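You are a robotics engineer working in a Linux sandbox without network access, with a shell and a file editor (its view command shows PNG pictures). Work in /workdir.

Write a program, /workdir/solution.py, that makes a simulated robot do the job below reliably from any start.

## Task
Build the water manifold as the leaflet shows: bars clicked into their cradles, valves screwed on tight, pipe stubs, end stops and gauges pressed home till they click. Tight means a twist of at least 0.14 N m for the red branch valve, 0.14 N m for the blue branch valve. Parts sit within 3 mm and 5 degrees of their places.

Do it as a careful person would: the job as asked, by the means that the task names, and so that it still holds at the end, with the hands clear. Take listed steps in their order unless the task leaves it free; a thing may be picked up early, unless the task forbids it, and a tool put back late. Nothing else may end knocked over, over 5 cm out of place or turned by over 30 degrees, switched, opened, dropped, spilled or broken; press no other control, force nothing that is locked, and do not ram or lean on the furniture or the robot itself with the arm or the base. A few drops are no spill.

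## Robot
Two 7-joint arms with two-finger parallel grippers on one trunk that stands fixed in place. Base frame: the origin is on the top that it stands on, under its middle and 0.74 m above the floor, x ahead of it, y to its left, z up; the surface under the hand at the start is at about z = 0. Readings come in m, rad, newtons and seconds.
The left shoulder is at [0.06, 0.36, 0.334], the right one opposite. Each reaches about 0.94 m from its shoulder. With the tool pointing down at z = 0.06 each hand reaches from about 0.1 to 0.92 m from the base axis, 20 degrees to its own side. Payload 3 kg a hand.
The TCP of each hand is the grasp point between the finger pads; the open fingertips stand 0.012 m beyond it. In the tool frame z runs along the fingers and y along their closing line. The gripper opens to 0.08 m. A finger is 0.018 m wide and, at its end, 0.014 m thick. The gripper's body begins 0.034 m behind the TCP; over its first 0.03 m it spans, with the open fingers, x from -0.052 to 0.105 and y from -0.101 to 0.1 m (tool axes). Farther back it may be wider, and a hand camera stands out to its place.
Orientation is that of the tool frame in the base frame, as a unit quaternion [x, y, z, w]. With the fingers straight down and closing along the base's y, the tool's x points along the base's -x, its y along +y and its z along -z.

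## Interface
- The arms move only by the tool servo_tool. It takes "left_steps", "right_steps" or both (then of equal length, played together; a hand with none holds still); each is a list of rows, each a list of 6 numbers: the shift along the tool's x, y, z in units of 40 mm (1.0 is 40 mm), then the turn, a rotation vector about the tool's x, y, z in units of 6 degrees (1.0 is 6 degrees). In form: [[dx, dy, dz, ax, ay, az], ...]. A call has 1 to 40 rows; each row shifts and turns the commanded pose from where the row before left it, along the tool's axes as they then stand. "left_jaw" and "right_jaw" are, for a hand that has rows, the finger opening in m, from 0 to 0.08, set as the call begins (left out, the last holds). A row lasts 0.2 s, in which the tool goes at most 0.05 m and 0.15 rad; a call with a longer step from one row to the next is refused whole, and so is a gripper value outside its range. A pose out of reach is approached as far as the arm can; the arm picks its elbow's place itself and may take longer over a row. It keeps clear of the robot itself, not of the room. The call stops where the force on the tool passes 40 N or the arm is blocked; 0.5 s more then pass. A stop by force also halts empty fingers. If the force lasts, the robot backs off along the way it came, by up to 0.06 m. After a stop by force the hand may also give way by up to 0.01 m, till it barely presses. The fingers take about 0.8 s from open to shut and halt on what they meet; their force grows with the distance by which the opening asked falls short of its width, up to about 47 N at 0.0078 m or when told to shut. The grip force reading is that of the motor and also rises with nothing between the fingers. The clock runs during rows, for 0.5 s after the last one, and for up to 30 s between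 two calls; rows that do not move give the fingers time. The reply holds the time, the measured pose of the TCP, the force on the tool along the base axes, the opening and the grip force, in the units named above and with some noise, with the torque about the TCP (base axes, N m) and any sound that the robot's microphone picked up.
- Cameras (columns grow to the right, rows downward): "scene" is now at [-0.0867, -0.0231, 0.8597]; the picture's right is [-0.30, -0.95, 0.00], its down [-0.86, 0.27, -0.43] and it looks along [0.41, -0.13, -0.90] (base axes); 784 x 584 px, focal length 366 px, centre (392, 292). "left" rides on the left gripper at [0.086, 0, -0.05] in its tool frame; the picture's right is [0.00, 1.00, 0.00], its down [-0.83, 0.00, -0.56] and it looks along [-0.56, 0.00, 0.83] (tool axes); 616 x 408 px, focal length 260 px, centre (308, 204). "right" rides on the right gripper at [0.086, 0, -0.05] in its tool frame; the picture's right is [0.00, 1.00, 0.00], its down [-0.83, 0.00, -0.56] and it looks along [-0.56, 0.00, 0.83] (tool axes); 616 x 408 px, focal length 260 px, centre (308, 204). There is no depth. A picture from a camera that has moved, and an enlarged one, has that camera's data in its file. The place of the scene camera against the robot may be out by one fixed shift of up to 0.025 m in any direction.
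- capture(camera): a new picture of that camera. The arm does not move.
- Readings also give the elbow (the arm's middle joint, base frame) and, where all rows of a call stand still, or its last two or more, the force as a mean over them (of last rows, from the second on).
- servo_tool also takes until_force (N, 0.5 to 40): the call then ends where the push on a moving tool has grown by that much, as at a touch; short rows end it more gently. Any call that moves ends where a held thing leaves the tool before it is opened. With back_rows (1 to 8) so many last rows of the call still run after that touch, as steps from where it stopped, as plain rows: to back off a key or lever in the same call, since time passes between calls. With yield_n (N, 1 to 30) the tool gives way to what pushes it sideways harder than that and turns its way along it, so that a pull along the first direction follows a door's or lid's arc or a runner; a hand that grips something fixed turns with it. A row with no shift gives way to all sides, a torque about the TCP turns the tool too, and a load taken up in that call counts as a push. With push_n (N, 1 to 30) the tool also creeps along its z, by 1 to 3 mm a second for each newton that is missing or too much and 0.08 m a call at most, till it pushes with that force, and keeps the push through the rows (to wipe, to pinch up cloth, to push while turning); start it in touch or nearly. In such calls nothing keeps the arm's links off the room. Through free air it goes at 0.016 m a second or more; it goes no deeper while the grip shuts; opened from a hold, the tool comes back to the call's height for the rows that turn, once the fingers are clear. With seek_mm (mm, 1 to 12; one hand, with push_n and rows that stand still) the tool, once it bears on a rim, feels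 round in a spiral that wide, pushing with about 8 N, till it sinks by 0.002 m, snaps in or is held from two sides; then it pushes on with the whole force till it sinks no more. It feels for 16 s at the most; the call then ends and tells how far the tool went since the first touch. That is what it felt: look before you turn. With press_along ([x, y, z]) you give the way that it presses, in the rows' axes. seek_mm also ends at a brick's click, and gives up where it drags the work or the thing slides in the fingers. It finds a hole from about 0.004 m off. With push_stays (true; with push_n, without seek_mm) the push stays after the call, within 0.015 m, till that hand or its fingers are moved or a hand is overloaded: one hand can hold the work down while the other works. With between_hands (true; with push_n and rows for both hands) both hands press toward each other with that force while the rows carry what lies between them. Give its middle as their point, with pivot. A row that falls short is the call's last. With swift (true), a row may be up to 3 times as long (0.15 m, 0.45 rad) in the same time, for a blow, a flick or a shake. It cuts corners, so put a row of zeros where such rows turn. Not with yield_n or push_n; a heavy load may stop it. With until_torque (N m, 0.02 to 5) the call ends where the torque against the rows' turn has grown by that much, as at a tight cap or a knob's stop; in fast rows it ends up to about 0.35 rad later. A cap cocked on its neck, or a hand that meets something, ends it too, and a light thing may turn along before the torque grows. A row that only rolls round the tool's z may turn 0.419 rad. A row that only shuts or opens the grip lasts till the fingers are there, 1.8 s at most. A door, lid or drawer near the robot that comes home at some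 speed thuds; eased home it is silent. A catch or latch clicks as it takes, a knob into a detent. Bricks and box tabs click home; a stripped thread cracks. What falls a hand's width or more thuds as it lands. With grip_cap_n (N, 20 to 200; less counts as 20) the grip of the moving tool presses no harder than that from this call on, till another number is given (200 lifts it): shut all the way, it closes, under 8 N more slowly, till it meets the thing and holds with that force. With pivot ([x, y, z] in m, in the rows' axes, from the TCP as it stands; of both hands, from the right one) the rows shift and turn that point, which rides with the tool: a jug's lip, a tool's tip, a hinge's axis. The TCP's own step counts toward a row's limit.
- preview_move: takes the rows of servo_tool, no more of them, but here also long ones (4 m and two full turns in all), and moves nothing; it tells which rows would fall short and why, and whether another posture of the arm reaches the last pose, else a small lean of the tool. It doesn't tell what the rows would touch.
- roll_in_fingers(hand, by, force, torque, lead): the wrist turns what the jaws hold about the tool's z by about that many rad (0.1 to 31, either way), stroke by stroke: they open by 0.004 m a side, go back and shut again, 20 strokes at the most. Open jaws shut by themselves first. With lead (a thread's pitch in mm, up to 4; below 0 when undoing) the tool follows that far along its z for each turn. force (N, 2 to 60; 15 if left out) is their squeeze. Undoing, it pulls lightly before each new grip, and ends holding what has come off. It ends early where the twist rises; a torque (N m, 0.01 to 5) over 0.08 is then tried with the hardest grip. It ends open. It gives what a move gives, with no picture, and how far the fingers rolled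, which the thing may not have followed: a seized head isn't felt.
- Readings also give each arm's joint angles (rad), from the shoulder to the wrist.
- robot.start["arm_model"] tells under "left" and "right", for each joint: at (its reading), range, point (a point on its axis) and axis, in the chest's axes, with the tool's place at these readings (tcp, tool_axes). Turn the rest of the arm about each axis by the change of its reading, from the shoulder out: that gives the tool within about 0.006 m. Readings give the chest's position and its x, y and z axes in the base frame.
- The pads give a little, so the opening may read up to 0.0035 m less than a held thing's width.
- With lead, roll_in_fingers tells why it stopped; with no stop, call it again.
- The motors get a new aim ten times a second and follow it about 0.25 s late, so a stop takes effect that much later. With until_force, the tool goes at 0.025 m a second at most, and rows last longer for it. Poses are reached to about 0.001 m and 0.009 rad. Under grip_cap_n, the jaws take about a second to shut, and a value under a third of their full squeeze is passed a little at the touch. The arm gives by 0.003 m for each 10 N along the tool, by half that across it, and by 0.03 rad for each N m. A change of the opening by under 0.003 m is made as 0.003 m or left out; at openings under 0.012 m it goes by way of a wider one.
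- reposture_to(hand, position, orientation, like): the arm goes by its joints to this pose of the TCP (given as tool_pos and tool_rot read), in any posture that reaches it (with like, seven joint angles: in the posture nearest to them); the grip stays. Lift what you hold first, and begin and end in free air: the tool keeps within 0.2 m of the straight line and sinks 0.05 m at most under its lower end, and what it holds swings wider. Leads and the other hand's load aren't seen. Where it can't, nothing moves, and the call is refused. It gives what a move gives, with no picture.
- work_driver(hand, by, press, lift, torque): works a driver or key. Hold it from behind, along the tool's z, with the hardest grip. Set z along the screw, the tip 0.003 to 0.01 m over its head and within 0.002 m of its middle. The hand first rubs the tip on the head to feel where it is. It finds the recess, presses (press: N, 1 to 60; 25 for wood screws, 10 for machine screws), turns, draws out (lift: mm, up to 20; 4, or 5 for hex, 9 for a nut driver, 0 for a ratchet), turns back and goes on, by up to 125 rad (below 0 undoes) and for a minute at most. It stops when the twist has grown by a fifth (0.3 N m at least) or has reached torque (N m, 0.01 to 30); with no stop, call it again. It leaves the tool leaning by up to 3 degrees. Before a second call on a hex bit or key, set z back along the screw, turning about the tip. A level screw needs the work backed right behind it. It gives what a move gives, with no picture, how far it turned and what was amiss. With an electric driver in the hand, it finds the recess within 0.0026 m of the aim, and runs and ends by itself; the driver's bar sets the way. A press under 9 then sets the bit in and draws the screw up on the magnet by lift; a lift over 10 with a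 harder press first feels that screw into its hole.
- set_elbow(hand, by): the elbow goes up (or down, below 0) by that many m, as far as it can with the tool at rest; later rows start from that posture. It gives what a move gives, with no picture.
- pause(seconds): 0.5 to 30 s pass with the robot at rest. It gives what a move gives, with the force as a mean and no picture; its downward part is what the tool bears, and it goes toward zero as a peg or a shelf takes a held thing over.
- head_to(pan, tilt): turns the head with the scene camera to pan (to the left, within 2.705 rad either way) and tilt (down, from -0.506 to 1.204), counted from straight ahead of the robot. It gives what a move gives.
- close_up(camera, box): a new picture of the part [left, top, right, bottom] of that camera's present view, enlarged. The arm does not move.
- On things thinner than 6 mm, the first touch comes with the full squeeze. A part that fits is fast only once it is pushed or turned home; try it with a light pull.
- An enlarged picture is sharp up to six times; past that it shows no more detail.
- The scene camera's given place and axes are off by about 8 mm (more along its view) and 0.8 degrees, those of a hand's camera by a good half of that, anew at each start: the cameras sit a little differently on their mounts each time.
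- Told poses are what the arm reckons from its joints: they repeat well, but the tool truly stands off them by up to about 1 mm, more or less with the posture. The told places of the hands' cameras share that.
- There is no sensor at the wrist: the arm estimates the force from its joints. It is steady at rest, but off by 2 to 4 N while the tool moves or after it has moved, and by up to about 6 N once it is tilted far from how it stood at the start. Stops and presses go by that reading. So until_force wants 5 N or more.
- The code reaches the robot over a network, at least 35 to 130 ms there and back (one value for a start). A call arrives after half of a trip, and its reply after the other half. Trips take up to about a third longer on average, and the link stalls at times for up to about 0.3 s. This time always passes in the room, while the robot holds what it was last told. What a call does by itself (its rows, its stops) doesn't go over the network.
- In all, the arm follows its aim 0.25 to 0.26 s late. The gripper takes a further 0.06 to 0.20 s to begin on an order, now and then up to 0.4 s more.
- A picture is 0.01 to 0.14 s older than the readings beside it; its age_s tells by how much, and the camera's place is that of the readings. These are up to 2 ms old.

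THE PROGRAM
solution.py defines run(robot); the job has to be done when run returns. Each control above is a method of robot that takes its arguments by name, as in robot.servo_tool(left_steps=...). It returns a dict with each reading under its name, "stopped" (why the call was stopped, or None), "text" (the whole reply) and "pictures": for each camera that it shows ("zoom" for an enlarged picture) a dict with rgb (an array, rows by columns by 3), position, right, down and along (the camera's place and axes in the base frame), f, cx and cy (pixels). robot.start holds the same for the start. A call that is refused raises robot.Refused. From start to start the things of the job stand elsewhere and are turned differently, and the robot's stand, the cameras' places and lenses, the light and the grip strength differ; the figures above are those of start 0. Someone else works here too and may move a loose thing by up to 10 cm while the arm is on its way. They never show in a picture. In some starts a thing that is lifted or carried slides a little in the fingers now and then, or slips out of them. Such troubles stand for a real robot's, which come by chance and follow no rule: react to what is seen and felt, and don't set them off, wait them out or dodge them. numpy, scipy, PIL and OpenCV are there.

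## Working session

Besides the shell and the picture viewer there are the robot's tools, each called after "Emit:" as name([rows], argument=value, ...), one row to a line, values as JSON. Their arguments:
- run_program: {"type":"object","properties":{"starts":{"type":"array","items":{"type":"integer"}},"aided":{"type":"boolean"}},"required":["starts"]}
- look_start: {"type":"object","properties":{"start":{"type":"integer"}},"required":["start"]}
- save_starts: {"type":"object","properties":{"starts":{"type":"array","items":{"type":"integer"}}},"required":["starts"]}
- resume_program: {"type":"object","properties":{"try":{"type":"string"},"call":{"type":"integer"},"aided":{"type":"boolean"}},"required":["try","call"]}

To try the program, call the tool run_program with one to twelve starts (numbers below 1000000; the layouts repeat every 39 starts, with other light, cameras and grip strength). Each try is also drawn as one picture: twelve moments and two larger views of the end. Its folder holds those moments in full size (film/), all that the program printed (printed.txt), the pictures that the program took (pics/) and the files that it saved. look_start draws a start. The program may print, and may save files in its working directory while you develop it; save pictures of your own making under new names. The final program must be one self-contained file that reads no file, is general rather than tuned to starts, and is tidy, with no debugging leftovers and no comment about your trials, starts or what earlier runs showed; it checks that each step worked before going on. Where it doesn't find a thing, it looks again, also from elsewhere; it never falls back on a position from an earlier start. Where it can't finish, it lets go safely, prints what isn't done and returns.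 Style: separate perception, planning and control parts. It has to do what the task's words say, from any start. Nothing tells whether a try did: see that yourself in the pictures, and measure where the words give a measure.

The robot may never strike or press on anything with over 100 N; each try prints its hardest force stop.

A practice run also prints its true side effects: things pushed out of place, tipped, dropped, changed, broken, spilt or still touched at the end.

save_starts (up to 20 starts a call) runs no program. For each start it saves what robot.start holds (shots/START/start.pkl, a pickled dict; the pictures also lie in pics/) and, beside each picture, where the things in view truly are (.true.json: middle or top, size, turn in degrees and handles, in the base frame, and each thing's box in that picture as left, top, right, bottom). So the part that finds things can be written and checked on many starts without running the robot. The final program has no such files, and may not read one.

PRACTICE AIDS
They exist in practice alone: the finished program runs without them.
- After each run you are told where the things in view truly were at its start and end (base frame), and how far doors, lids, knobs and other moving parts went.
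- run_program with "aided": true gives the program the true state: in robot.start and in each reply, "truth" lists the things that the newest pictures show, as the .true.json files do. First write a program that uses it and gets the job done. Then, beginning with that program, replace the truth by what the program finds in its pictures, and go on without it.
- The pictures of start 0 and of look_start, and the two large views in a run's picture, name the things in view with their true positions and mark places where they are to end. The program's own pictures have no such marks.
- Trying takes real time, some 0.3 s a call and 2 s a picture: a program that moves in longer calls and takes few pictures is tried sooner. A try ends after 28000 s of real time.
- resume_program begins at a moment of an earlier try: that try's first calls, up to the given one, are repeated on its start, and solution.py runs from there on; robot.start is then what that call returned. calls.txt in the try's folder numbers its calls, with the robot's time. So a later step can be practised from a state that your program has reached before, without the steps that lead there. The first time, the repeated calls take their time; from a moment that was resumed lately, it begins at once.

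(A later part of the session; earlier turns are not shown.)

```bash
cd /workdir && cat src/60_body.py src/70_skills.py
```

```text
# ======================================================================================
# Control: the robot's calls
# ======================================================================================

class Setback(Exception):
    """A step did not work out, and the job may go on another way."""


class Body:
    """Moves the arms and keeps their newest readings."""

    def __init__(self, robot):
        self.robot, self.reading, self.reply, self.sounds = robot, dict(robot.start), {}, ""
        self.arms = {hand: Arm(robot.start, hand) for hand in HANDS}

    def call(self, name, **arguments):
        self.reply = getattr(self.robot, name)(**arguments)
        self.reading.update(self.reply)
        self.sounds += str(self.reply.get("heard", ""))
        return self.reply

    def heard(self, sound):
        """Whether a sound has come since it was last asked for."""
        came, self.sounds = sound in self.sounds, self.sounds.replace(sound, "")
        return came

    def tool(self, hand):
        return frame(Rotation.from_quat(self.reading[hand + "_tool_rot"]).as_matrix(), self.reading[hand + "_tool_pos"])

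    def posture(self, hand):
        return np.array(self.reading[hand + "_joint angles"])

    def width(self, hand):
        return self.reading[hand + "_gripper_width"]

    def force(self, hand):
        return np.array(self.reply.get(hand + "_mean force", self.reading[hand + "_force"]))

    def moment(self, hand):
        return np.array(self.reading[hand + "_moment"])

    def balls(self, hand):
        return self.arms[hand].balls(self.posture(hand))

    def rest(self, seconds=0.5):
        self.call("pause", seconds=seconds)

    def rows(self, hand, poses, step, turn):
        """Servo rows through a list of poses."""
        rows, here = [], self.tool(hand)
        for goal in poses:
            distance, angle = gap(here, goal)
            for pose in between(here, goal, int(max(distance / step, angle / turn)) + 1):
                move = inverse(here) @ pose
                rows.append([*move[:3, 3] / (40 * MM), *rotvec(move[:3, :3]) / (6 * DEG)])
                here = pose
        return np.array(rows).tolist()

    def servo(self, hand, rows, jaw=None, **options):
        if jaw is not None:
            options[hand + "_jaw"] = float(jaw)
        return self.call("servo_tool", **{hand + "_steps": rows}, **options)

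    def glide(self, hand, *poses, step=0.02, turn=0.1, still=0, **options):
        """Moves the tool on straight lines; tells why it was stopped, if it was."""
        rows = self.rows(hand, poses, step, turn) + [[0.0] * 6] * still
        for first in range(0, len(rows), 40):
            stopped = self.servo(hand, rows[first:first + 40], **options)["stopped"]
            if stopped:
                return stopped
        return None

    def stay(self, hand, rows=1, **options):
        return self.servo(hand, [[0.0] * 6] * rows, **options)

    def settle(self, hand, goal):
        """Takes out what the tool still stands off a pose."""
        for _ in range(3):
            distance, angle = gap(self.tool(hand), goal)
            if (distance < 0.3 * MM and angle < 0.003) or self.glide(hand, goal, step=0.005, still=2):
                break

    def nudge(self, hand, offset):
        """Shifts the commanded pose by an offset in the base frame, and waits for the force to settle."""
        return self.glide(hand, shift(*offset) @ self.tool(hand), step=3 * MM, still=3)

    def set_jaws(self, hand, opening):
        if abs(self.width(hand) - opening) > 3 * MM:
            self.stay(hand, jaw=opening)

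    def swing(self, hand, posture, tool=None, splits=2):
        """Goes by the joints to a posture; where the robot finds no way, by halves, and at last on a straight line."""
        arm = self.arms[hand]
        goal = arm.tool_pose(posture) if tool is None else tool
        try:
            reply = self.call("reposture_to", hand=hand, position=goal[:3, 3].tolist(), like=posture.tolist(),
                              orientation=Rotation.from_matrix(goal[:3, :3]).as_quat().tolist())
        except self.robot.Refused as refusal:
            if splits:
                self.swing(hand, (self.posture(hand) + posture) / 2, None, splits - 1)
                self.swing(hand, posture, tool, splits - 1)
            elif self.glide(hand, goal, still=1) or gap(self.tool(hand), goal)[0] > 5 * MM:
                raise Setback(f"the {hand} arm can't get there") from refusal
        else:
            if reply["stopped"]:
                raise Setback(f"the {hand} arm was stopped: {reply['stopped']}")

    def travel(self, hand, route, tool=None):
        """Follows a route of postures in legs that are nearly straight for the tool."""
        arm, legs = self.arms[hand], []
        for a, b in zip(route, route[1:]):
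            for n in range(1, 9):
                ends = a + np.linspace(0, 1, 2 * n + 1)[:, None] * (b - a)
                places = arm.tool_pose(ends)[:, :3, 3]
                bulge = np.linalg.norm(places[1::2] - (places[:-1:2] + places[2::2]) / 2, axis=1)
                if bulge.max() < 0.04 and np.abs(b - a)[:6].max() / n < 1.3:
                    break
            legs += list(ends[2::2])
        for k, posture in enumerate(legs):
            self.swing(hand, posture, tool if k == len(legs) - 1 else None)

    def picture(self, hand, box=None):
        if box is None:
            return self.robot.capture(camera=hand)["pictures"][hand]
        return self.robot.close_up(camera=hand, box=[float(v) for v in box])["pictures"]["zoom"]

    def fine_picture(self, hand):
        """The whole view at twice its size, put together from four enlarged quarters."""
        h, w = np.array(self.robot.start["pictures"][hand]["rgb"].shape[:2]) / 2
        quarters = [[self.picture(hand, (x, y, x + w, y + h)) for x in (0, w)] for y in (0, h)]
        return {**quarters[0][0], "rgb": np.vstack([np.hstack([q["rgb"] for q in row]) for row in quarters])}


# ======================================================================================
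# Control: handling the parts
# ======================================================================================

THREAD_TURNS, THREAD_PITCH = 3, 1.5 * MM
TWIST = 0.28  # N m, twice what counts as tight
GIVE = np.array([0.12, 0.12, 0.3]) * MM  # how far the arm yields for each newton


class Fitter:
    """Takes parts, sets them down, puts them on, presses them home and screws them tight."""

    def __init__(self, pilot, planner):
        self.pilot, self.planner = pilot, planner
        self.body, self.scene = pilot.body, pilot.scene
        self.move = self.hold = None  # the move whose part is in a hand, and how it sits there

    # --- Taking and leaving -----------------------------------------------------------

    def approach(self, move):
        """Goes over a part and looks; gives the tool pose to take it in, or None if things have changed."""
        hand, thing, planned = move.hand, move.thing, move.thing.pose
        self.body.set_jaws(hand, move.grasp.opening)
        self.pilot.go(move.pick)
        views = self.pilot.look(hand)
        self.scene.update(views, thing.middle, 0.1)
        if thing in self.scene.loose and not self.scene.confirm(thing, views):
            self.scene.loose.remove(thing)
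        tool = thing.pose @ inverse(planned) @ move.grasp.tool
        distance, angle = gap(tool, move.grasp.tool)
        if thing in self.scene.loose and distance < 8 * MM and angle < 10 * DEG and np.isfinite(
                crowding(self.pilot.room(hand), tool[None], Load(move.grasp.opening), PICK_LIFT, 1 * MM)[0]):
            return tool
        return None

    def lower(self, hand, tool, force=9):
        """Brings the tool gently to a pose; gives how far above it a touch stopped it."""
        stopped = self.body.glide(hand, tool, until_force=force)
        if stopped and self.body.tool(hand)[2, 3] - tool[2, 3] > 2 * MM:
            before = self.body.force(hand)[2]
            self.body.stay(hand, 2)
            if max(before, self.body.force(hand)[2]) < 3:
                stopped = self.body.glide(hand, tool, until_force=force)
        return max(self.body.tool(hand)[2, 3] - tool[2, 3], 0.0) if stopped else 0.0

    def lift(self, hand, height):
        return self.body.glide(hand, raised(self.body.tool(hand), height), step=0.012)

    def take(self, move, tool):
        body, hand = self.body, move.hand
        body.glide(hand, raised(tool, PICK_LIFT), still=1)
        if self.lower(hand, raised(tool, 1 * MM)) > 2 * MM:
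            raise Setback(f"something is in the way to the {move.thing}")
        body.settle(hand, tool)
        body.stay(hand, jaw=0.0)
        if abs(body.width(hand) + 1 * MM - move.grasp.width) > 4.5 * MM:
            body.stay(hand, jaw=move.grasp.opening)
            raise Setback(f"the fingers missed the {move.thing}")
        self.scene.loose.remove(move.thing)
        self.move, self.hold = move, move.grasp.hold
        if move.way != "slide":
            self.lift(hand, PICK_LIFT)
        self.check_grip()
        if move.way != "slide" and move.thing.kind == "bar":
            self.study_hold()

    def check_grip(self):
        if self.body.width(self.move.hand) < self.move.grasp.width - 9 * MM:
            raise Setback(f"the {self.move.thing} slipped out of the fingers")

    def held(self):
        return Thing(self.move.thing.kind, self.move.thing.colour, self.body.tool(self.move.hand) @ self.hold)

    def bring(self, station):
        self.pilot.go(station, Load(self.body.width(station.hand), self.move.thing, self.hold))
        self.check_grip()

    def study_hold(self):
        """Sees how the part sits in the fingers; gives the views."""
        hand = self.move.hand
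        views = self.pilot.look(hand, close=True)
        self.check_grip()
        part = self.held()
        if fit_in_hand(part, self.body.tool(hand), self.body.width(hand), views, self.scene.things) > 0.2:
            self.hold = inverse(self.body.tool(hand)) @ part.pose
        return views

    def release(self, lift):
        """Opens the fingers and raises the hand; gives the pose that the part was left in."""
        move, pose = self.move, self.held().pose
        self.body.stay(move.hand, jaw=move.grasp.opening)
        self.move = None
        self.lift(move.hand, lift)
        return pose

    def set_down(self, station, target):
        """Leaves the held part in a pose on the bench."""
        move, hand = self.move, self.move.hand
        self.bring(station)
        self.scene.update(self.study_hold(), target[:3, 3], 0.1, [self.held()])
        floor = carry(target, move.thing.shape.corners)[:, 2].min()
        for tool in [*between(station.tool, target @ inverse(self.hold), 3)[::-1], station.tool]:
            tool = raised(tool, floor - 0.5 * MM - carry(tool @ self.hold, move.thing.shape.corners)[:, 2].min())
            fall = 1 * MM - carry(tool, Load(move.grasp.opening).shape.corners)[:, 2].min()
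            if fall <= 0:
                break
        tool = raised(tool, max(fall, 0))
        self.body.glide(hand, raised(tool, station.lift), still=1)
        zero = self.body.force(hand)
        if self.lower(hand, tool) > 10 * MM and not (move.thing.racked and self.seek(hand, tool) < 10 * MM):
            raise Setback(f"something is where the {move.thing} was to go")
        self.bear(hand, zero, 1)
        self.leave(station.lift)

    def leave(self, lift):
        """Lets go of a part on the bench, and looks how it came to rest."""
        thing, hand = self.move.thing, self.move.hand
        thing.pose = self.release(lift)
        thing.pose = at_rest(thing.kind, thing.pose, BOARD_TOP * self.scene.on_board(thing))
        self.scene.loose.append(thing)
        if not self.scene.confirm(thing, self.pilot.look(hand)):
            self.scene.loose.remove(thing)
            self.pilot.look_over(thing.middle)

    def slide(self, move):
        stopped = self.body.glide(move.hand, raised(move.target @ inverse(self.hold), 0.5 * MM), step=0.008, turn=0.05,
                                  until_force=20)
        self.leave(move.drop.lift)
        if stopped:
            raise Setback(f"the {move.thing} would not slide")

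    # --- Putting on -------------------------------------------------------------------

    def aim(self, place):
        """Looks at the held part and at what it goes on; gives the tool pose that has the part home."""
        views, nominal = self.study_hold(), place.base.part if place.base else self.scene.board
        base = Thing(nominal.kind, nominal.colour, nominal.pose)
        turn = 0.0 if base.kind in ROUND else 0.1 if base.kind == "valve" else 0.004
        others = without(self.scene.things, nominal) + [self.held()]
        if fit(base, views, others, frame(p=base.middle), (1.5 * MM, 1.5 * MM, 0, 0, 0, turn)) < 0.15:
            raise Setback(f"the {nominal} is not where it was put")
        moved = base.pose @ inverse(nominal.pose) if base.kind != "valve" else frame(p=base.pose[:3, 3] - nominal.pose[:3, 3])
        return moved @ self.move.target @ inverse(self.hold)

    def seek(self, hand, home):
        """Feels round for the hole; gives how far above home the tool then is."""
        tool = self.body.tool(hand)
        self.body.stay(hand, 3, push_n=10, seek_mm=5, press_along=(-tool[2, :3]).tolist())
        return self.body.tool(hand)[2, 3] - home[2, 3]

    def put_on(self, place):
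        """Brings the held part down into its place; gives the force reading that means no touch."""
        body, hand, kind = self.body, self.move.hand, place.part.kind
        depth, rests = DEPTHS[kind], THREAD_TURNS * THREAD_PITCH if kind == "valve" else 1 * MM
        sunk = 4 * MM if kind == "bar" else (depth + rests) / 2
        self.bring(self.move.drop)
        for _ in range(3):
            for height in (18 * MM, 5 * MM):
                home = self.aim(place)
                if gap(home, self.move.drop.tool)[1] > 20 * DEG:
                    raise Setback(f"the {place.part} has turned in the fingers")
                body.glide(hand, raised(home, depth + height), step=0.008, still=2, until_force=12)
            body.settle(hand, raised(home, depth + 5 * MM))
            body.stay(hand, 2)
            zero = body.force(hand)
            body.heard("snap")
            if self.lower(hand, raised(home, rests - 3 * MM)) + rests - 3 * MM < sunk or self.seek(hand, home) < sunk:
                self.check_grip()
                return zero
            self.lift(hand, depth + 0.015 - body.tool(hand)[2, 3] + home[2, 3])
        raise Setback(f"the {place.part} does not go in")

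    def bear(self, hand, zero, wanted):
        """Makes the hand press down with a force, giving way sideways, unless a click comes first."""
        for _ in range(5):
            excess = self.body.force(hand) - zero - wanted * EZ
            if abs(excess[2]) < 2 and np.linalg.norm(excess[:2]) < 5:
                break
            if self.body.nudge(hand, GIVE * excess) or (wanted > 5 and "snap" in self.body.sounds):
                break

    def press(self, hand, zero, most):
        """Presses down harder and harder till it clicks, and tells whether it did."""
        for wanted in np.linspace(12, most, 6):
            if "snap" not in self.body.sounds:
                self.bear(hand, zero, wanted - max(zero[2], 0))
        return self.body.heard("snap")

    def mount(self, place):
        """Puts the held part on; one that clicks is then done."""
        hand, lift = self.move.hand, self.move.drop.lift
        zero = self.put_on(place)
        if place.part.kind == "valve":
            self.bear(hand, zero, 6)
        else:
            place.done = self.press(hand, zero, 34)
        self.bear(hand, zero, 1)
        self.scene.mounted.append(place.part)
        self.release(lift)

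    # --- Making fast ------------------------------------------------------------------

    def go_over(self, point, opening):
        """Takes the handiest hand over a point on the manifold, fingers down; gives its station."""
        found = self.planner.over(point, self.scene.things, opening)
        options = found["left"] + found["right"]
        for option in options:
            option.cost += 0.3 * option.posture[6] ** 2
        station = cheapest(options)
        if station is None:
            raise Setback("no hand gets over the manifold")
        self.planner.shunned.append(station)
        self.body.set_jaws(station.hand, opening)
        self.pilot.go(station)
        self.planner.shunned.pop()
        return station

    def press_home(self, part):
        """Presses on a mounted part with the shut fingers, and tells whether it clicked."""
        top = carry(part.pose, part.shape.corners[:, 2].max() * EZ) + 12 * MM * EZ
        station = self.go_over(top + 4 * MM * EZ, 0.0)
        hand = station.hand
        self.body.stay(hand, 2)
        zero = self.body.force(hand)
        self.body.heard("snap")
        short = self.lower(hand, raised(station.tool, -8 * MM))
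        clicked = 0 < short < 12 * MM and self.press(hand, zero, 37)
        if 0 < short < 12 * MM and not clicked:
            self.body.nudge(hand, -3 * MM * EZ)
            clicked = self.body.heard("snap")
        self.lift(hand, 0.06)
        return clicked

    def study_valve(self, hand, valve):
        """A valve on its stud, as a hand above it sees it."""
        views, rated = self.pilot.look(hand, close=True), []
        others = without(self.scene.things, valve)
        for yaw, turns in itertools.product(ALL_ROUND[::3], (0, THREAD_TURNS)):
            seen = Thing(valve.kind, valve.colour, valve.pose @ shift(z=turns * THREAD_PITCH) @ spin(EZ, yaw))
            fit(seen, views[1:], others, seen.pose, (0.7 * MM, 0.7 * MM, 2 * MM, 0, 0, 0.3))
            rated.append((agreement(seen, views[1:], others)[0], seen))
        return max(rated, key=lambda r: r[0])

    def tighten(self, hand, tool):
        """Turns the valve in the hardest grip, step by step; tells whether the twist, read at rest, has risen."""
        body, tight = self.body, False
        body.glide(hand, tool @ spin(EZ, -60 * DEG), tool @ spin(EZ, -50 * DEG), turn=0.14, still=2)
        body.stay(hand, jaw=0.0)
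        body.stay(hand, 2)
        zero = body.moment(hand)[2]
        for _ in range(16):
            stopped = body.servo(hand, [[0, 0, 0, 0, 0, 1.0]] + [[0.0] * 6] * 2)["stopped"]
            tight = body.moment(hand)[2] - zero > TWIST
            if tight or stopped:
                break
        body.stay(hand, jaw=0.04)
        return tight

    def screw(self, place):
        """Turns a valve down its thread and tight."""
        body, valve = self.body, place.part
        grip = carry(valve.pose, (VALVE_TOP + THREAD_TURNS * THREAD_PITCH) * EZ)
        station = self.go_over(grip, 0.04)
        hand = station.hand
        score, seen = self.study_valve(hand, valve)
        if score < 0.4:
            raise Setback(f"the {valve} is not on its stud")
        tool = frame(station.tool[:3, :3], (*seen.pose[:2, 3], grip[2]))
        if self.lower(hand, tool) > 2 * MM:
            raise Setback(f"something is in the way to the {valve}")
        body.settle(hand, tool)
        to_go, tight = 2 * np.pi * THREAD_TURNS, False
        for _ in range(8):
            to_go -= body.call("roll_in_fingers", hand=hand, by=to_go if to_go > 1 else 2.5, force=60, torque=TWIST,
                               lead=THREAD_PITCH / MM)["fingers rolled"]
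            body.set_jaws(hand, 0.04)
            tight = to_go < 1 and self.tighten(hand, frame(tool[:3, :3], (*tool[:2, 3], body.tool(hand)[2, 3])))
            if tight or to_go < -2 * np.pi:
                break
        self.lift(hand, 0.05)
        score, seen = self.study_valve(hand, valve)
        place.done = tight and score > 0.4 and seen.pose[2, 3] - valve.pose[2, 3] < 3.5 * MM
```

```bash
cd /workdir && cat src/80_job.py src/62_pilot.py src/48_plan.py
```

```text
# ======================================================================================
# The job
# ======================================================================================

class Job:
    """Works through the leaflet, and deals with what goes wrong on the way."""

    def __init__(self, robot):
        self.body = Body(robot)
        self.pilot = Pilot(self.body)
        self.scene = self.pilot.scene
        self.planner = Planner(self.body.arms, self.scene, self.body.posture)
        self.fitter = Fitter(self.pilot, self.planner)
        self.places = []

    def carry_out(self, move, place=None):
        """Makes a move, unless the look before it shows that it has to be planned anew."""
        fitter = self.fitter
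        try:
            tool = fitter.approach(move)
            if tool is None:
                if move.thing not in self.scene.loose and self.scene.missing():
                    self.pilot.look_over(move.thing.middle)
                return
            fitter.take(move, tool)
            if move.way == "mount":
                fitter.mount(place)
            elif move.way == "slide":
                fitter.slide(move)
            else:
                fitter.set_down(move.drop, move.target)
        except Setback as setback:
            self.planner.shunned.append(move.drop if fitter.move else move.pick)
            self.recover(move.hand, setback)

    def recover(self, hand, setback):
        """Puts back what a hand still holds, gets it clear, and looks how things stand."""
        fitter, where = self.fitter, self.body.tool(hand)[:3, 3]
        if where[2] < 0.25:
            fitter.lift(hand, 0.04)
        if fitter.move and self.body.width(hand) > 5 * MM:
            where = fitter.move.thing.middle
            try:
                fitter.set_down(fitter.move.pick, fitter.move.thing.pose)
            except Setback:
                self.let_go()
        fitter.move = None
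        self.pilot.look_over(where)

    def let_go(self):
        """Lowers a held part onto whatever is under it, and opens the fingers."""
        fitter = self.fitter
        if fitter.move:
            hand = fitter.move.hand
            tool = self.body.tool(hand)
            if self.body.width(hand) > 5 * MM:
                fitter.lower(hand, raised(tool, -fitter.held().points[:, 2].min()))
            fitter.release(0.08)

    def fetch(self, place):
        """Gets a part to its place."""
        offsets = iter([(0, 0), (0.06, 0.06), (-0.04, -0.06)])
        for _ in range(14):
            if place.part in self.scene.mounted:
                return
            move = self.planner.next_move(place)
            if move:
                self.carry_out(move, place)
            elif (offset := next(offsets, None)) is not None:
                self.pilot.look_everywhere(offset)
            else:
                return

    def fasten(self, place):
        """Makes a mounted part fast."""
        for _ in range(3):
            if place.done or place.part not in self.scene.mounted:
                return
            try:
                if place.part.kind == "valve":
                    self.fitter.screw(place)
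                else:
                    place.done = self.fitter.press_home(place.part)
            except Setback as setback:
                self.recover(min(HANDS, key=lambda h: self.body.tool(h)[2, 3]), setback)

    def work(self):
        self.pilot.survey()
        self.places = leaflet_steps(self.scene.board)
        for thing in list(self.planner.hemmed_in(self.places)):
            move = thing in self.scene.loose and self.planner.plan(thing, None, without(self.scene.things, thing), 1)
            if move:
                self.carry_out(move)
        for place in self.places:
            if place.base is None or place.base.done:
                self.fetch(place)
                self.fasten(place)

    def finish(self):
        """Gets the hands clear, and tells what is left undone."""
        self.let_go()
        for hand in HANDS:
            try:
                self.pilot.park(hand)
            except Setback:
                self.fitter.lift(hand, 0.1)
        undone = [str(place.part) for place in self.places if not place.done]
        print("Not done: " + ", ".join(undone) if undone or not self.places else "The manifold is built.")


def run(robot):
    job = Job(robot)
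    try:
        job.work()
    except (Setback, robot.Refused) as trouble:
        print(f"The work had to stop: {trouble}")
    job.finish()


# ======================================================================================
# Control: getting about and looking round
# ======================================================================================

class Pilot:
    """Takes the hands to places along free ways, one at a time, and looks from there."""

    def __init__(self, body):
        self.body = body
        self.scene = Scene([arm.foot for arm in body.arms.values()])
        self.cameras = {h: Camera(body.reading["pictures"][h], body.tool(h)) for h in HANDS}

    def room(self, hand, other_posture=None):
        arms = self.body.arms
        posture = self.body.posture(other(hand)) if other_posture is None else other_posture
        return Room(arms[hand], self.scene.things + self.scene.unseen, arms[other(hand)].balls(posture), self.scene.bench)

    def move(self, hand, posture, tool=None, load=None):
        load = load or Load(self.body.width(hand))
        route = Router(self.room(hand), load, self.body.posture(hand), posture).route()
        if route is None:
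            raise Setback(f"the {hand} arm has no free way")
        self.body.travel(hand, route, tool)

    def park(self, hand):
        if np.abs(self.body.posture(hand) - PARKED).max() > 0.2:
            self.move(hand, PARKED)

    def go(self, station, load=None):
        self.park(other(station.hand))
        self.move(station.hand, station.posture, station.hover, load)

    def shot(self, hand, picture):
        own = self.body.balls(hand)[:len(ARM_BALLS)]
        return Shot(picture, self.body.width(hand), np.concatenate([own, self.body.balls(other(hand))]))

    def reach(self, hand, tools):
        """Takes a hand to the handiest of some tool poses, if it can get to one."""
        load = Load(self.body.width(hand))
        station = cheapest(stations(self.room(hand, PARKED), tools, load, 0.0, self.body.posture(hand)))
        if station is None:
            return False
        try:
            self.go(station)
        except Setback:
            return False
        self.body.rest()
        return True

    def shoot_over(self, hand, places, height=0.45):
        """Pictures straight down from above those of the places that the hand gets to."""
        return [self.shot(hand, self.body.fine_picture(hand)) for x, y in places
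                if self.reach(hand, self.cameras[hand].overhead((x, y, height), ALL_ROUND))]

    def find_board(self):
        """Looks down on the middle of the bench till the board is seen."""
        for hand, x, y in (("left", 0.33, 0.0), ("left", 0.3, 0.2), ("right", 0.3, -0.2), ("right", 0.4, 0.0)):
            camera = self.cameras[hand]
            for shot in self.shoot_over(hand, [(x, y)], 0.5):
                camera.cast = colour_cast([shot.picture])
                found = discover([camera.view(shot)], [("board", WOOD)], self.scene.fixed, ((0.05, -0.6), (0.6, 0.6)))
                if found:
                    return found[0]
        raise Setback("the board is nowhere to be seen")

    def sweep(self, hand, offset=(0, 0)):
        """Pictures of one hand's half of the bench."""
        side, y = self.body.arms[hand].side, self.scene.board.middle[1]
        places = [(0.2, y + side * 0.12), (0.42, y + side * 0.12), (0.52, y + side * 0.42), (0.27, y + side * 0.45)]
        return self.shoot_over(hand, np.add(places + [(0.08, side * 0.62)] * int(side * y > -0.15), offset))

    def circle(self, hand):
        """Pictures of the board from all sides."""
        above = self.scene.board.middle + 0.15 * EZ
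        return [self.shot(hand, self.body.picture(hand)) for yaw in ALL_ROUND[3::6]
                if self.reach(hand, frame(pointing_down(yaw + np.array([0, -20, 20]) * DEG), above))]

    def survey(self):
        """Finds the board, learns how the cameras sit, and finds all that is on the bench."""
        scene, wide = self.scene, []
        scene.set_board(self.find_board())
        for hand, camera in self.cameras.items():
            far, near = self.sweep(hand), self.circle(hand)
            if far + near:
                camera.cast = colour_cast([shot.picture for shot in far + near])
                views = [camera.view(shot) for shot in far + near]
                camera.mount = calibrate(views, scene.board, [])
                wide += views[:len(far)]
        leaflet = find_leaflet(wide, scene.board)
        scene.fixed += [leaflet] if leaflet else []
        scene.update(wide)
        scene.unseen = [] if leaflet else scene.unseen[1:]

    def look(self, hand, close=False):
        """What a hand's camera shows now; `close` adds an enlarged view of what is before the fingers."""
        self.body.rest()
        pictures = [self.body.picture(hand)]
        if close:
            h, w = pictures[0]["rgb"].shape[:2]
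            pictures.append(self.body.picture(hand, (0.25 * w, 0.35 * h, 0.75 * w, 0.85 * h)))
        return [self.cameras[hand].view(self.shot(hand, picture)) for picture in pictures]

    def views_over(self, place):
        """Views down on a place from one side after the other, by whichever hand gets there."""
        hands = sorted(HANDS, key=lambda h: abs(np.linalg.norm(self.body.arms[h].foot - place) - 0.4))
        offsets = ((0, 0), (0.04, 0.11), (0.04, -0.11), (0.13, 0), (-0.1, 0), (0.2, 0))
        for hand, offset in itertools.product(hands, offsets):
            self.body.set_jaws(hand, 0.08)
            yield from map(self.cameras[hand].view, self.shoot_over(hand, [place[:2] + offset], 0.38))

    def look_over(self, place):
        """Looks down on the things round a place, and from more sides if a part is missing."""
        source, views = self.views_over(place), []
        for count in (1, 2):
            views += itertools.islice(source, count)
            self.scene.update(views, place, 0.22)
            if not self.scene.missing():
                return
        self.scene.add_strays(views, place, 0.25)

    def look_everywhere(self, offset):
        """Looks the whole bench over for what is missing."""
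        for hand in HANDS:
            self.body.set_jaws(hand, 0.08)
        views = [camera.view(shot) for hand, camera in self.cameras.items() for shot in self.sweep(hand, offset)]
        self.scene.update(views)
        self.scene.add_strays(views)


# ======================================================================================
# Planning: the leaflet's steps, and the moves that take a part to its place
# ======================================================================================

# How far each part's lower end lies under the rim of what it goes on, when it is home.
DEPTHS = {"bar": 15.5 * MM, "valve": STUD_TOP - BAR_TOP, "short stub": 20 * MM, "long stub": 20 * MM,
          "end stop": 19.5 * MM, "gauge": 19.5 * MM}
PICK_LIFT = 0.07


@dataclass(eq=False)
class Place:
    """Where a part belongs, on which other place, and how far that step has got."""
    part: Thing
    base: "Place" = None
    done: bool = False

    @property
    def goals(self):
        """The poses that are as good as the part's own."""
        turns = {"bar": (0, np.pi), "valve": (0,)}.get(self.part.kind, ALL_ROUND)
        return self.part.pose @ spin(EZ, np.array(turns))


def leaflet_steps(board):
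    """The places in the leaflet's order; the long stubs go at opposite ends of the two rows."""
    places = []

    def add(kind, colour, pose, base):
        places.append(Place(Thing(kind, colour, pose), base))
        return places[-1]
    for colour, x in reversed(ROWS.items()):
        bar = add("bar", colour, board.pose @ shift(x, 0, CRADLE_FLOOR) @ spin(EZ, np.pi / 2), None)
        for k in (-1, 0, 1):
            valve = add("valve", colour, bar.part.pose @ shift(k * STUD_PITCH, 0, BAR_TOP) @ spin(EZ, np.pi / 2), bar)
            kind = "long stub" if k == (1 if colour == RED else -1) else "short stub"
            stub = add(kind, colour, valve.part.pose @ shift(z=VALVE_TOP - DEPTHS[kind]), valve)
            cap = ("gauge", WHITE) if kind == "long stub" else ("end stop", BRASS)
            add(*cap, stub.part.pose @ shift(z=LENGTHS[kind] - DEPTHS[cap[0]]), stub)
    return sorted(places, key=lambda p: list(DEPTHS).index(p.part.kind))


@dataclass
class Move:
    """One hand takes a thing and leaves it in a new pose; `way` is "mount", "carry" or "slide"."""
    thing: Thing
    grasp: Grasp
    pick: Station
    drop: Station
    way: str

    def __post_init__(self):
        self.hand = self.pick.hand
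        self.target = self.drop.tool @ self.grasp.hold
        self.cost = self.grasp.cost + self.pick.cost + self.drop.cost


def lean_of(tools):
    return np.arccos(np.clip(-tools[..., 2, 2], -1, 1))


def unreadiness(pose):
    """How many quarter turns it takes to stand a thing up."""
    return int(pose[2, 2] < 0.8) + int(pose[2, 2] < -0.8)


def varied(moves, count=3):
    """The best few of some moves that differ in where or how they leave a thing."""
    found = []
    for move in sorted(moves, key=lambda m: m.cost):
        if len(found) < count and all(np.dot(gap(move.target, m.target), (12, 0.7)) > 1 for m in found):
            found.append(move)
    return found


def rested(thing, grasp, righted):
    """The tool pose that sets a thing down on the origin, turned toward upright or as it was; None if none does."""
    thing = Thing(thing.kind, thing.colour, grasp.tool @ grasp.hold)
    if not righted:
        turn = turn_onto(thing.pose[:3, :3] @ at_rest(thing.kind, thing.pose, 0)[2, :3], EZ)
    elif thing.axis[2] < -0.8:
        turn = spin(grasp.tool[:3, 1], -80 * DEG * np.sign(grasp.tool[2, 0]))
    else:
        turn = turn_onto(thing.axis, EZ)
    closing = (turn @ grasp.tool)[:3, 1]
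    if abs(closing[2]) > 0.1:
        if righted:
            return None
        turn = turn_onto(closing, closing * (1 - EZ)) @ turn  # the thing rolls into its rest by itself
    turn = spin(EZ, -heading((turn @ grasp.tool)[:3, 1])) @ turn
    tool, bottom = turn @ grasp.tool, carry(turn, thing.points)[:, 2].min()
    fall = max(bottom + TIP_GAP - carry(tool, Load(grasp.opening).shape.corners)[:, 2].min(), 0)
    stands = thing.kind != "end stop" and not unreadiness(turn @ thing.pose)
    if fall > (1 if stands else 6) * MM or lean_of(tool) > 70 * DEG:
        return None
    return shift(*-carry(turn, thing.middle)[:2], fall - bottom) @ tool


class Workspace:
    """What one hand can do with one thing among the others."""

    def __init__(self, planner, hand, thing, others):
        self.planner, self.hand, self.thing, self.others = planner, hand, thing, others
        self.room = planner.room(hand, others)

    def picks(self):
        """The grasps that the hand can get to, with their stations, the best first."""
        room, found = self.planner.room(self.hand, self.others + [self.thing]), []
        for opening, group in itertools.groupby(sorted(grasps(self.thing), key=lambda g: g.width), lambda g: g.opening):
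            group = list(group)
            found += zip(group, self.planner.stations(room, [g.tool for g in group], opening, PICK_LIFT))
        return sorted((p for p in found if p[1]), key=lambda p: p[0].cost + p[1].cost)

    def moves(self, options, lift, way):
        """Moves for a list of options, each a grasp, its station, the tool pose to end in, and a cost."""
        found = []
        for opening in {option[0].opening for option in options}:
            group = [option for option in options if option[0].opening == opening]
            drops = self.planner.stations(self.room, [option[2] for option in group], opening, lift)
            for (grasp, pick, _, cost), drop in zip(group, drops):
                if drop:
                    drop.cost += cost
                    found.append(Move(self.thing, grasp, pick, drop, way))
        return found

    def mountings(self, place, most_lean):
        options = [(grasp, pick, tool, 5 * lean_of(tool)) for grasp, pick in self.picks if grasp.lifts
                   for tool in place.goals @ inverse(grasp.hold)
                   if lean_of(tool) < most_lean and abs(tool[2, 1]) < 0.1]
        return sorted(self.moves(options[:150], DEPTHS[self.thing.kind] + 0.03, "mount"), key=lambda m: m.cost)[:2]

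    def spots(self, fitters, count=8):
        """Open places in easy reach of this arm and of one that goes on from there, with their costs."""
        def stretch(arm):
            return ((np.linalg.norm(grid - arm.foot[:2], axis=1) - 0.45) / 0.2) ** 2
        scene = self.planner.scene
        grid = np.stack(np.meshgrid(*(np.arange(a, b, 0.02) for a, b in zip(*scene.bench))), -1).reshape(-1, 2)
        grid = grid[within(grid, scene.bench, 0.09) & (grid[:, 0] > 0.17)]
        free = KDTree(self.room.points[:, :2]).query(grid)[0]
        cost = 4 * np.exp(-(free - 0.04) / 0.04) + np.linalg.norm(grid - self.thing.middle[:2], axis=1)
        cost += stretch(self.room.arm) + np.min([stretch(arm) for arm in fitters or [self.room.arm]], axis=0)
        cost[free < 0.04] = np.inf
        found = []
        while len(found) < count and np.isfinite(cost.min()):
            found.append((np.r_[grid[cost.argmin()], 0], cost.min()))
            cost[np.linalg.norm(grid - found[-1][0][:2], axis=1) < 0.09] = np.inf
        if self.thing.kind == "bar" and fitters:
            found += [(carry(scene.board.pose, (0, y, BOARD_TOP)), 2.0) for y in (0, 0.04, -0.04)]
        return found

    def set_downs(self, righted, fitters):
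        rests = [(grasp, pick, rested(self.thing, grasp, righted)) for grasp, pick in self.picks if grasp.lifts]
        rests = [(*r, 15 * max(lean_of(r[2]) - 56 * DEG, 0)) for r in rests if r[2] is not None]
        options, spots = [], self.spots(fitters) if rests else []
        for grasp, pick, rest, steep in sorted(rests, key=lambda r: r[0].cost + r[1].cost + r[3])[:4]:
            points = Load(grasp.opening, self.thing, grasp.hold).points
            for (spot, cost), yaw in itertools.product(spots, ALL_ROUND[::2]):
                tool = shift(*spot) @ spin(EZ, yaw) @ rest
                placed = carry(tool, points)
                free = self.room.nearest(placed[placed[:, 2] > spot[2] * 2.2], 0.06).min()
                if free > 0.012 and within(placed, self.room.bench, 0.04).all():
                    options.append((grasp, pick, tool, steep + cost + 2 * np.exp(-(free - 0.012) / 0.015)))
        return varied(self.moves(options, 0.05, "carry"))

    def slides(self):
        """Moves that pull the thing along the bench into the open."""
        options, arm = [], self.room.arm
        for grasp, pick in self.picks[:2]:
            load = Load(grasp.width, self.thing, grasp.hold)
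            low = pick.posture[None]
            for height in np.linspace(PICK_LIFT, 0, 4):
                low, _ = arm.follow(low, raised(grasp.tool, height)[None])
            steps = np.array([(d * flat(a), turn) for d in (0.05, 0.1, 0.16) for a in ALL_ROUND[::2]
                              for turn in (0, 0.5, -0.5)], dtype=object)
            offsets, turns = np.stack(steps[:, 0]), steps[:, 1].astype(float)
            q, ok = np.repeat(low, len(steps), 0), np.ones(len(steps), bool)
            least = min(self.room.nearest(self.thing.points).min() - 1 * MM, 6 * MM)
            for share in np.linspace(0, 1, 13)[1:]:
                tools = frame(p=share * offsets) @ spin(EZ, share * turns, grasp.tool[:3, 3]) @ grasp.tool
                q, reached = arm.follow(q, tools)
                points = carry(tools, load.points)
                free = self.room.nearest(points).min(1)
                ok &= reached & (arm.margin(q) > 0.02) & (self.room.link_clearance(q, load) > 0) & (free > least)
                ok &= (self.room.hand_clearance(tools, load)[0] > 2 * MM) & within(points, self.room.bench, 0.02).all(1)
            options += [(grasp, pick, tool, 4 * np.exp(-room / 0.015)) for tool, room in zip(tools[ok], free[ok])]
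        return varied(self.moves(options, 0.05, "slide"), 4)

    def passable(self, move):
        """Whether the thing can be taken from the one station to the other."""
        load = Load(move.grasp.width, move.thing, move.grasp.hold)
        return move.way == "slide" or Router(self.room, load, move.pick.posture, move.drop.posture).route() is not None


class Planner:
    """Chooses the next move from what is known of the room."""

    def __init__(self, arms, scene, posture_of):
        self.arms, self.scene, self.posture_of = arms, scene, posture_of
        self.shunned = []  # stations that did not work out

    def room(self, hand, things):
        return Room(self.arms[hand], things, self.arms[other(hand)].balls(PARKED), self.scene.bench)

    def stations(self, room, tools, opening, lift):
        """Stations for some tool poses; those near ones that did not work out cost more."""
        found = stations(room, np.array(tools).reshape(-1, 4, 4), Load(opening), lift, self.posture_of(room.arm.hand))
        for station, bad in itertools.product(filter(None, found), self.shunned):
            distance, angle = gap(station.tool, bad.tool)
            station.cost += 3 * (station.hand == bad.hand and distance < 0.03 and angle < 0.5)
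        return found

    def over(self, point, others, opening, lift=0.05):
        """For each hand, its stations that point straight down at a point."""
        tools = frame(pointing_down(ALL_ROUND), point)
        return {hand: list(filter(None, self.stations(self.room(hand, others), tools, opening, lift))) for hand in HANDS}

    def fitters(self, place, others):
        """The arms that can work at a place."""
        found = self.over(carry(place.part.pose, TOP_GRIPS[place.part.kind][0] * EZ), others, 0.04)
        return [self.arms[hand] for hand in HANDS if len(found[hand]) > 3]

    def plan(self, thing, place, others, spare, patience=None):
        """The first move of a thing's way to its place, with up to `spare` moves that only shift it.

        Without a place, the thing is just put out of the way.
        """
        spaces = {hand: Workspace(self, hand, thing, others) for hand in HANDS}
        patience = patience or itertools.repeat(True, 24)

        def leads_on(move, left):
            rest = at_rest(thing.kind, move.target, max(carry(move.target, thing.shape.corners)[:, 2].min(), 0))
            return next(patience, False) and self.plan(Thing(thing.kind, thing.colour, rest), place, others, left, patience)

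        def first(moves_of, left=None):
            for move in sorted((m for space in spaces.values() for m in moves_of(space)), key=lambda m: m.cost):
                if spaces[move.hand].passable(move) and (left is None or not place or leads_on(move, left)):
                    return move
            return None
        heavy = thing.kind in ("bar", "valve")
        move = place and first(lambda space: space.mountings(place, (31 if heavy else 63) * DEG))
        if move or (standing(thing) and not spare):
            return move
        fitters = self.fitters(place, others) if place else []
        if not standing(thing) and thing.kind not in LENGTHS:
            move = first(lambda space: space.set_downs(True, fitters), spare)
        if not move and place and thing.kind == "bar":
            move = first(lambda space: space.mountings(place, 63 * DEG))
        if not move and spare:
            move = first(lambda space: space.set_downs(False, fitters), spare - 1) or first(Workspace.slides, spare - 1)
        return move

    def next_move(self, place):
        """A move for the handiest part of the right kind, else one that clears a neighbour away."""
        parts = [t for t in self.scene.loose if (t.kind, t.colour) == (place.part.kind, place.part.colour)]
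        parts.sort(key=lambda t: (not self.scene.on_board(t), unreadiness(t.pose), np.linalg.norm(t.middle - place.part.middle)))
        neighbours = [t for t in self.scene.loose if t.kind != "rack" and not t.racked and t not in parts and any(
            np.linalg.norm(t.middle - part.middle) < 0.06 + part.shape.radius + t.shape.radius for part in parts)]
        strays = list(filter(self.scene.on_board, parts))
        tries = [(t, place, spare) for group in (strays, parts[len(strays):]) for spare in (0, 1, 2) for t in group]
        tries += [(t, None, 1) for t in parts + neighbours]
        moves = (self.plan(thing, goal, without(self.scene.things, thing), spare) for thing, goal, spare in tries)
        return next(filter(None, moves), None)

    def hemmed_in(self, places):
        """The loose parts by the board that the manifold will keep the hands from, once it has grown."""
        board, order = self.scene.board, list(DEPTHS)
        for thing in [t for t in self.scene.loose if t.kind in ("valve", "end stop", "gauge")]:
            if board.shape.distance(carry(inverse(board.pose), thing.points)).min() < 0.09:
                built = self.scene.fixed + [p.part for p in places if order.index(p.part.kind) <= order.index(thing.kind)]
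                if not any(g.cost + s.cost < 8 for hand in HANDS for g, s in Workspace(self, hand, thing, built).picks):
                    yield thing
```

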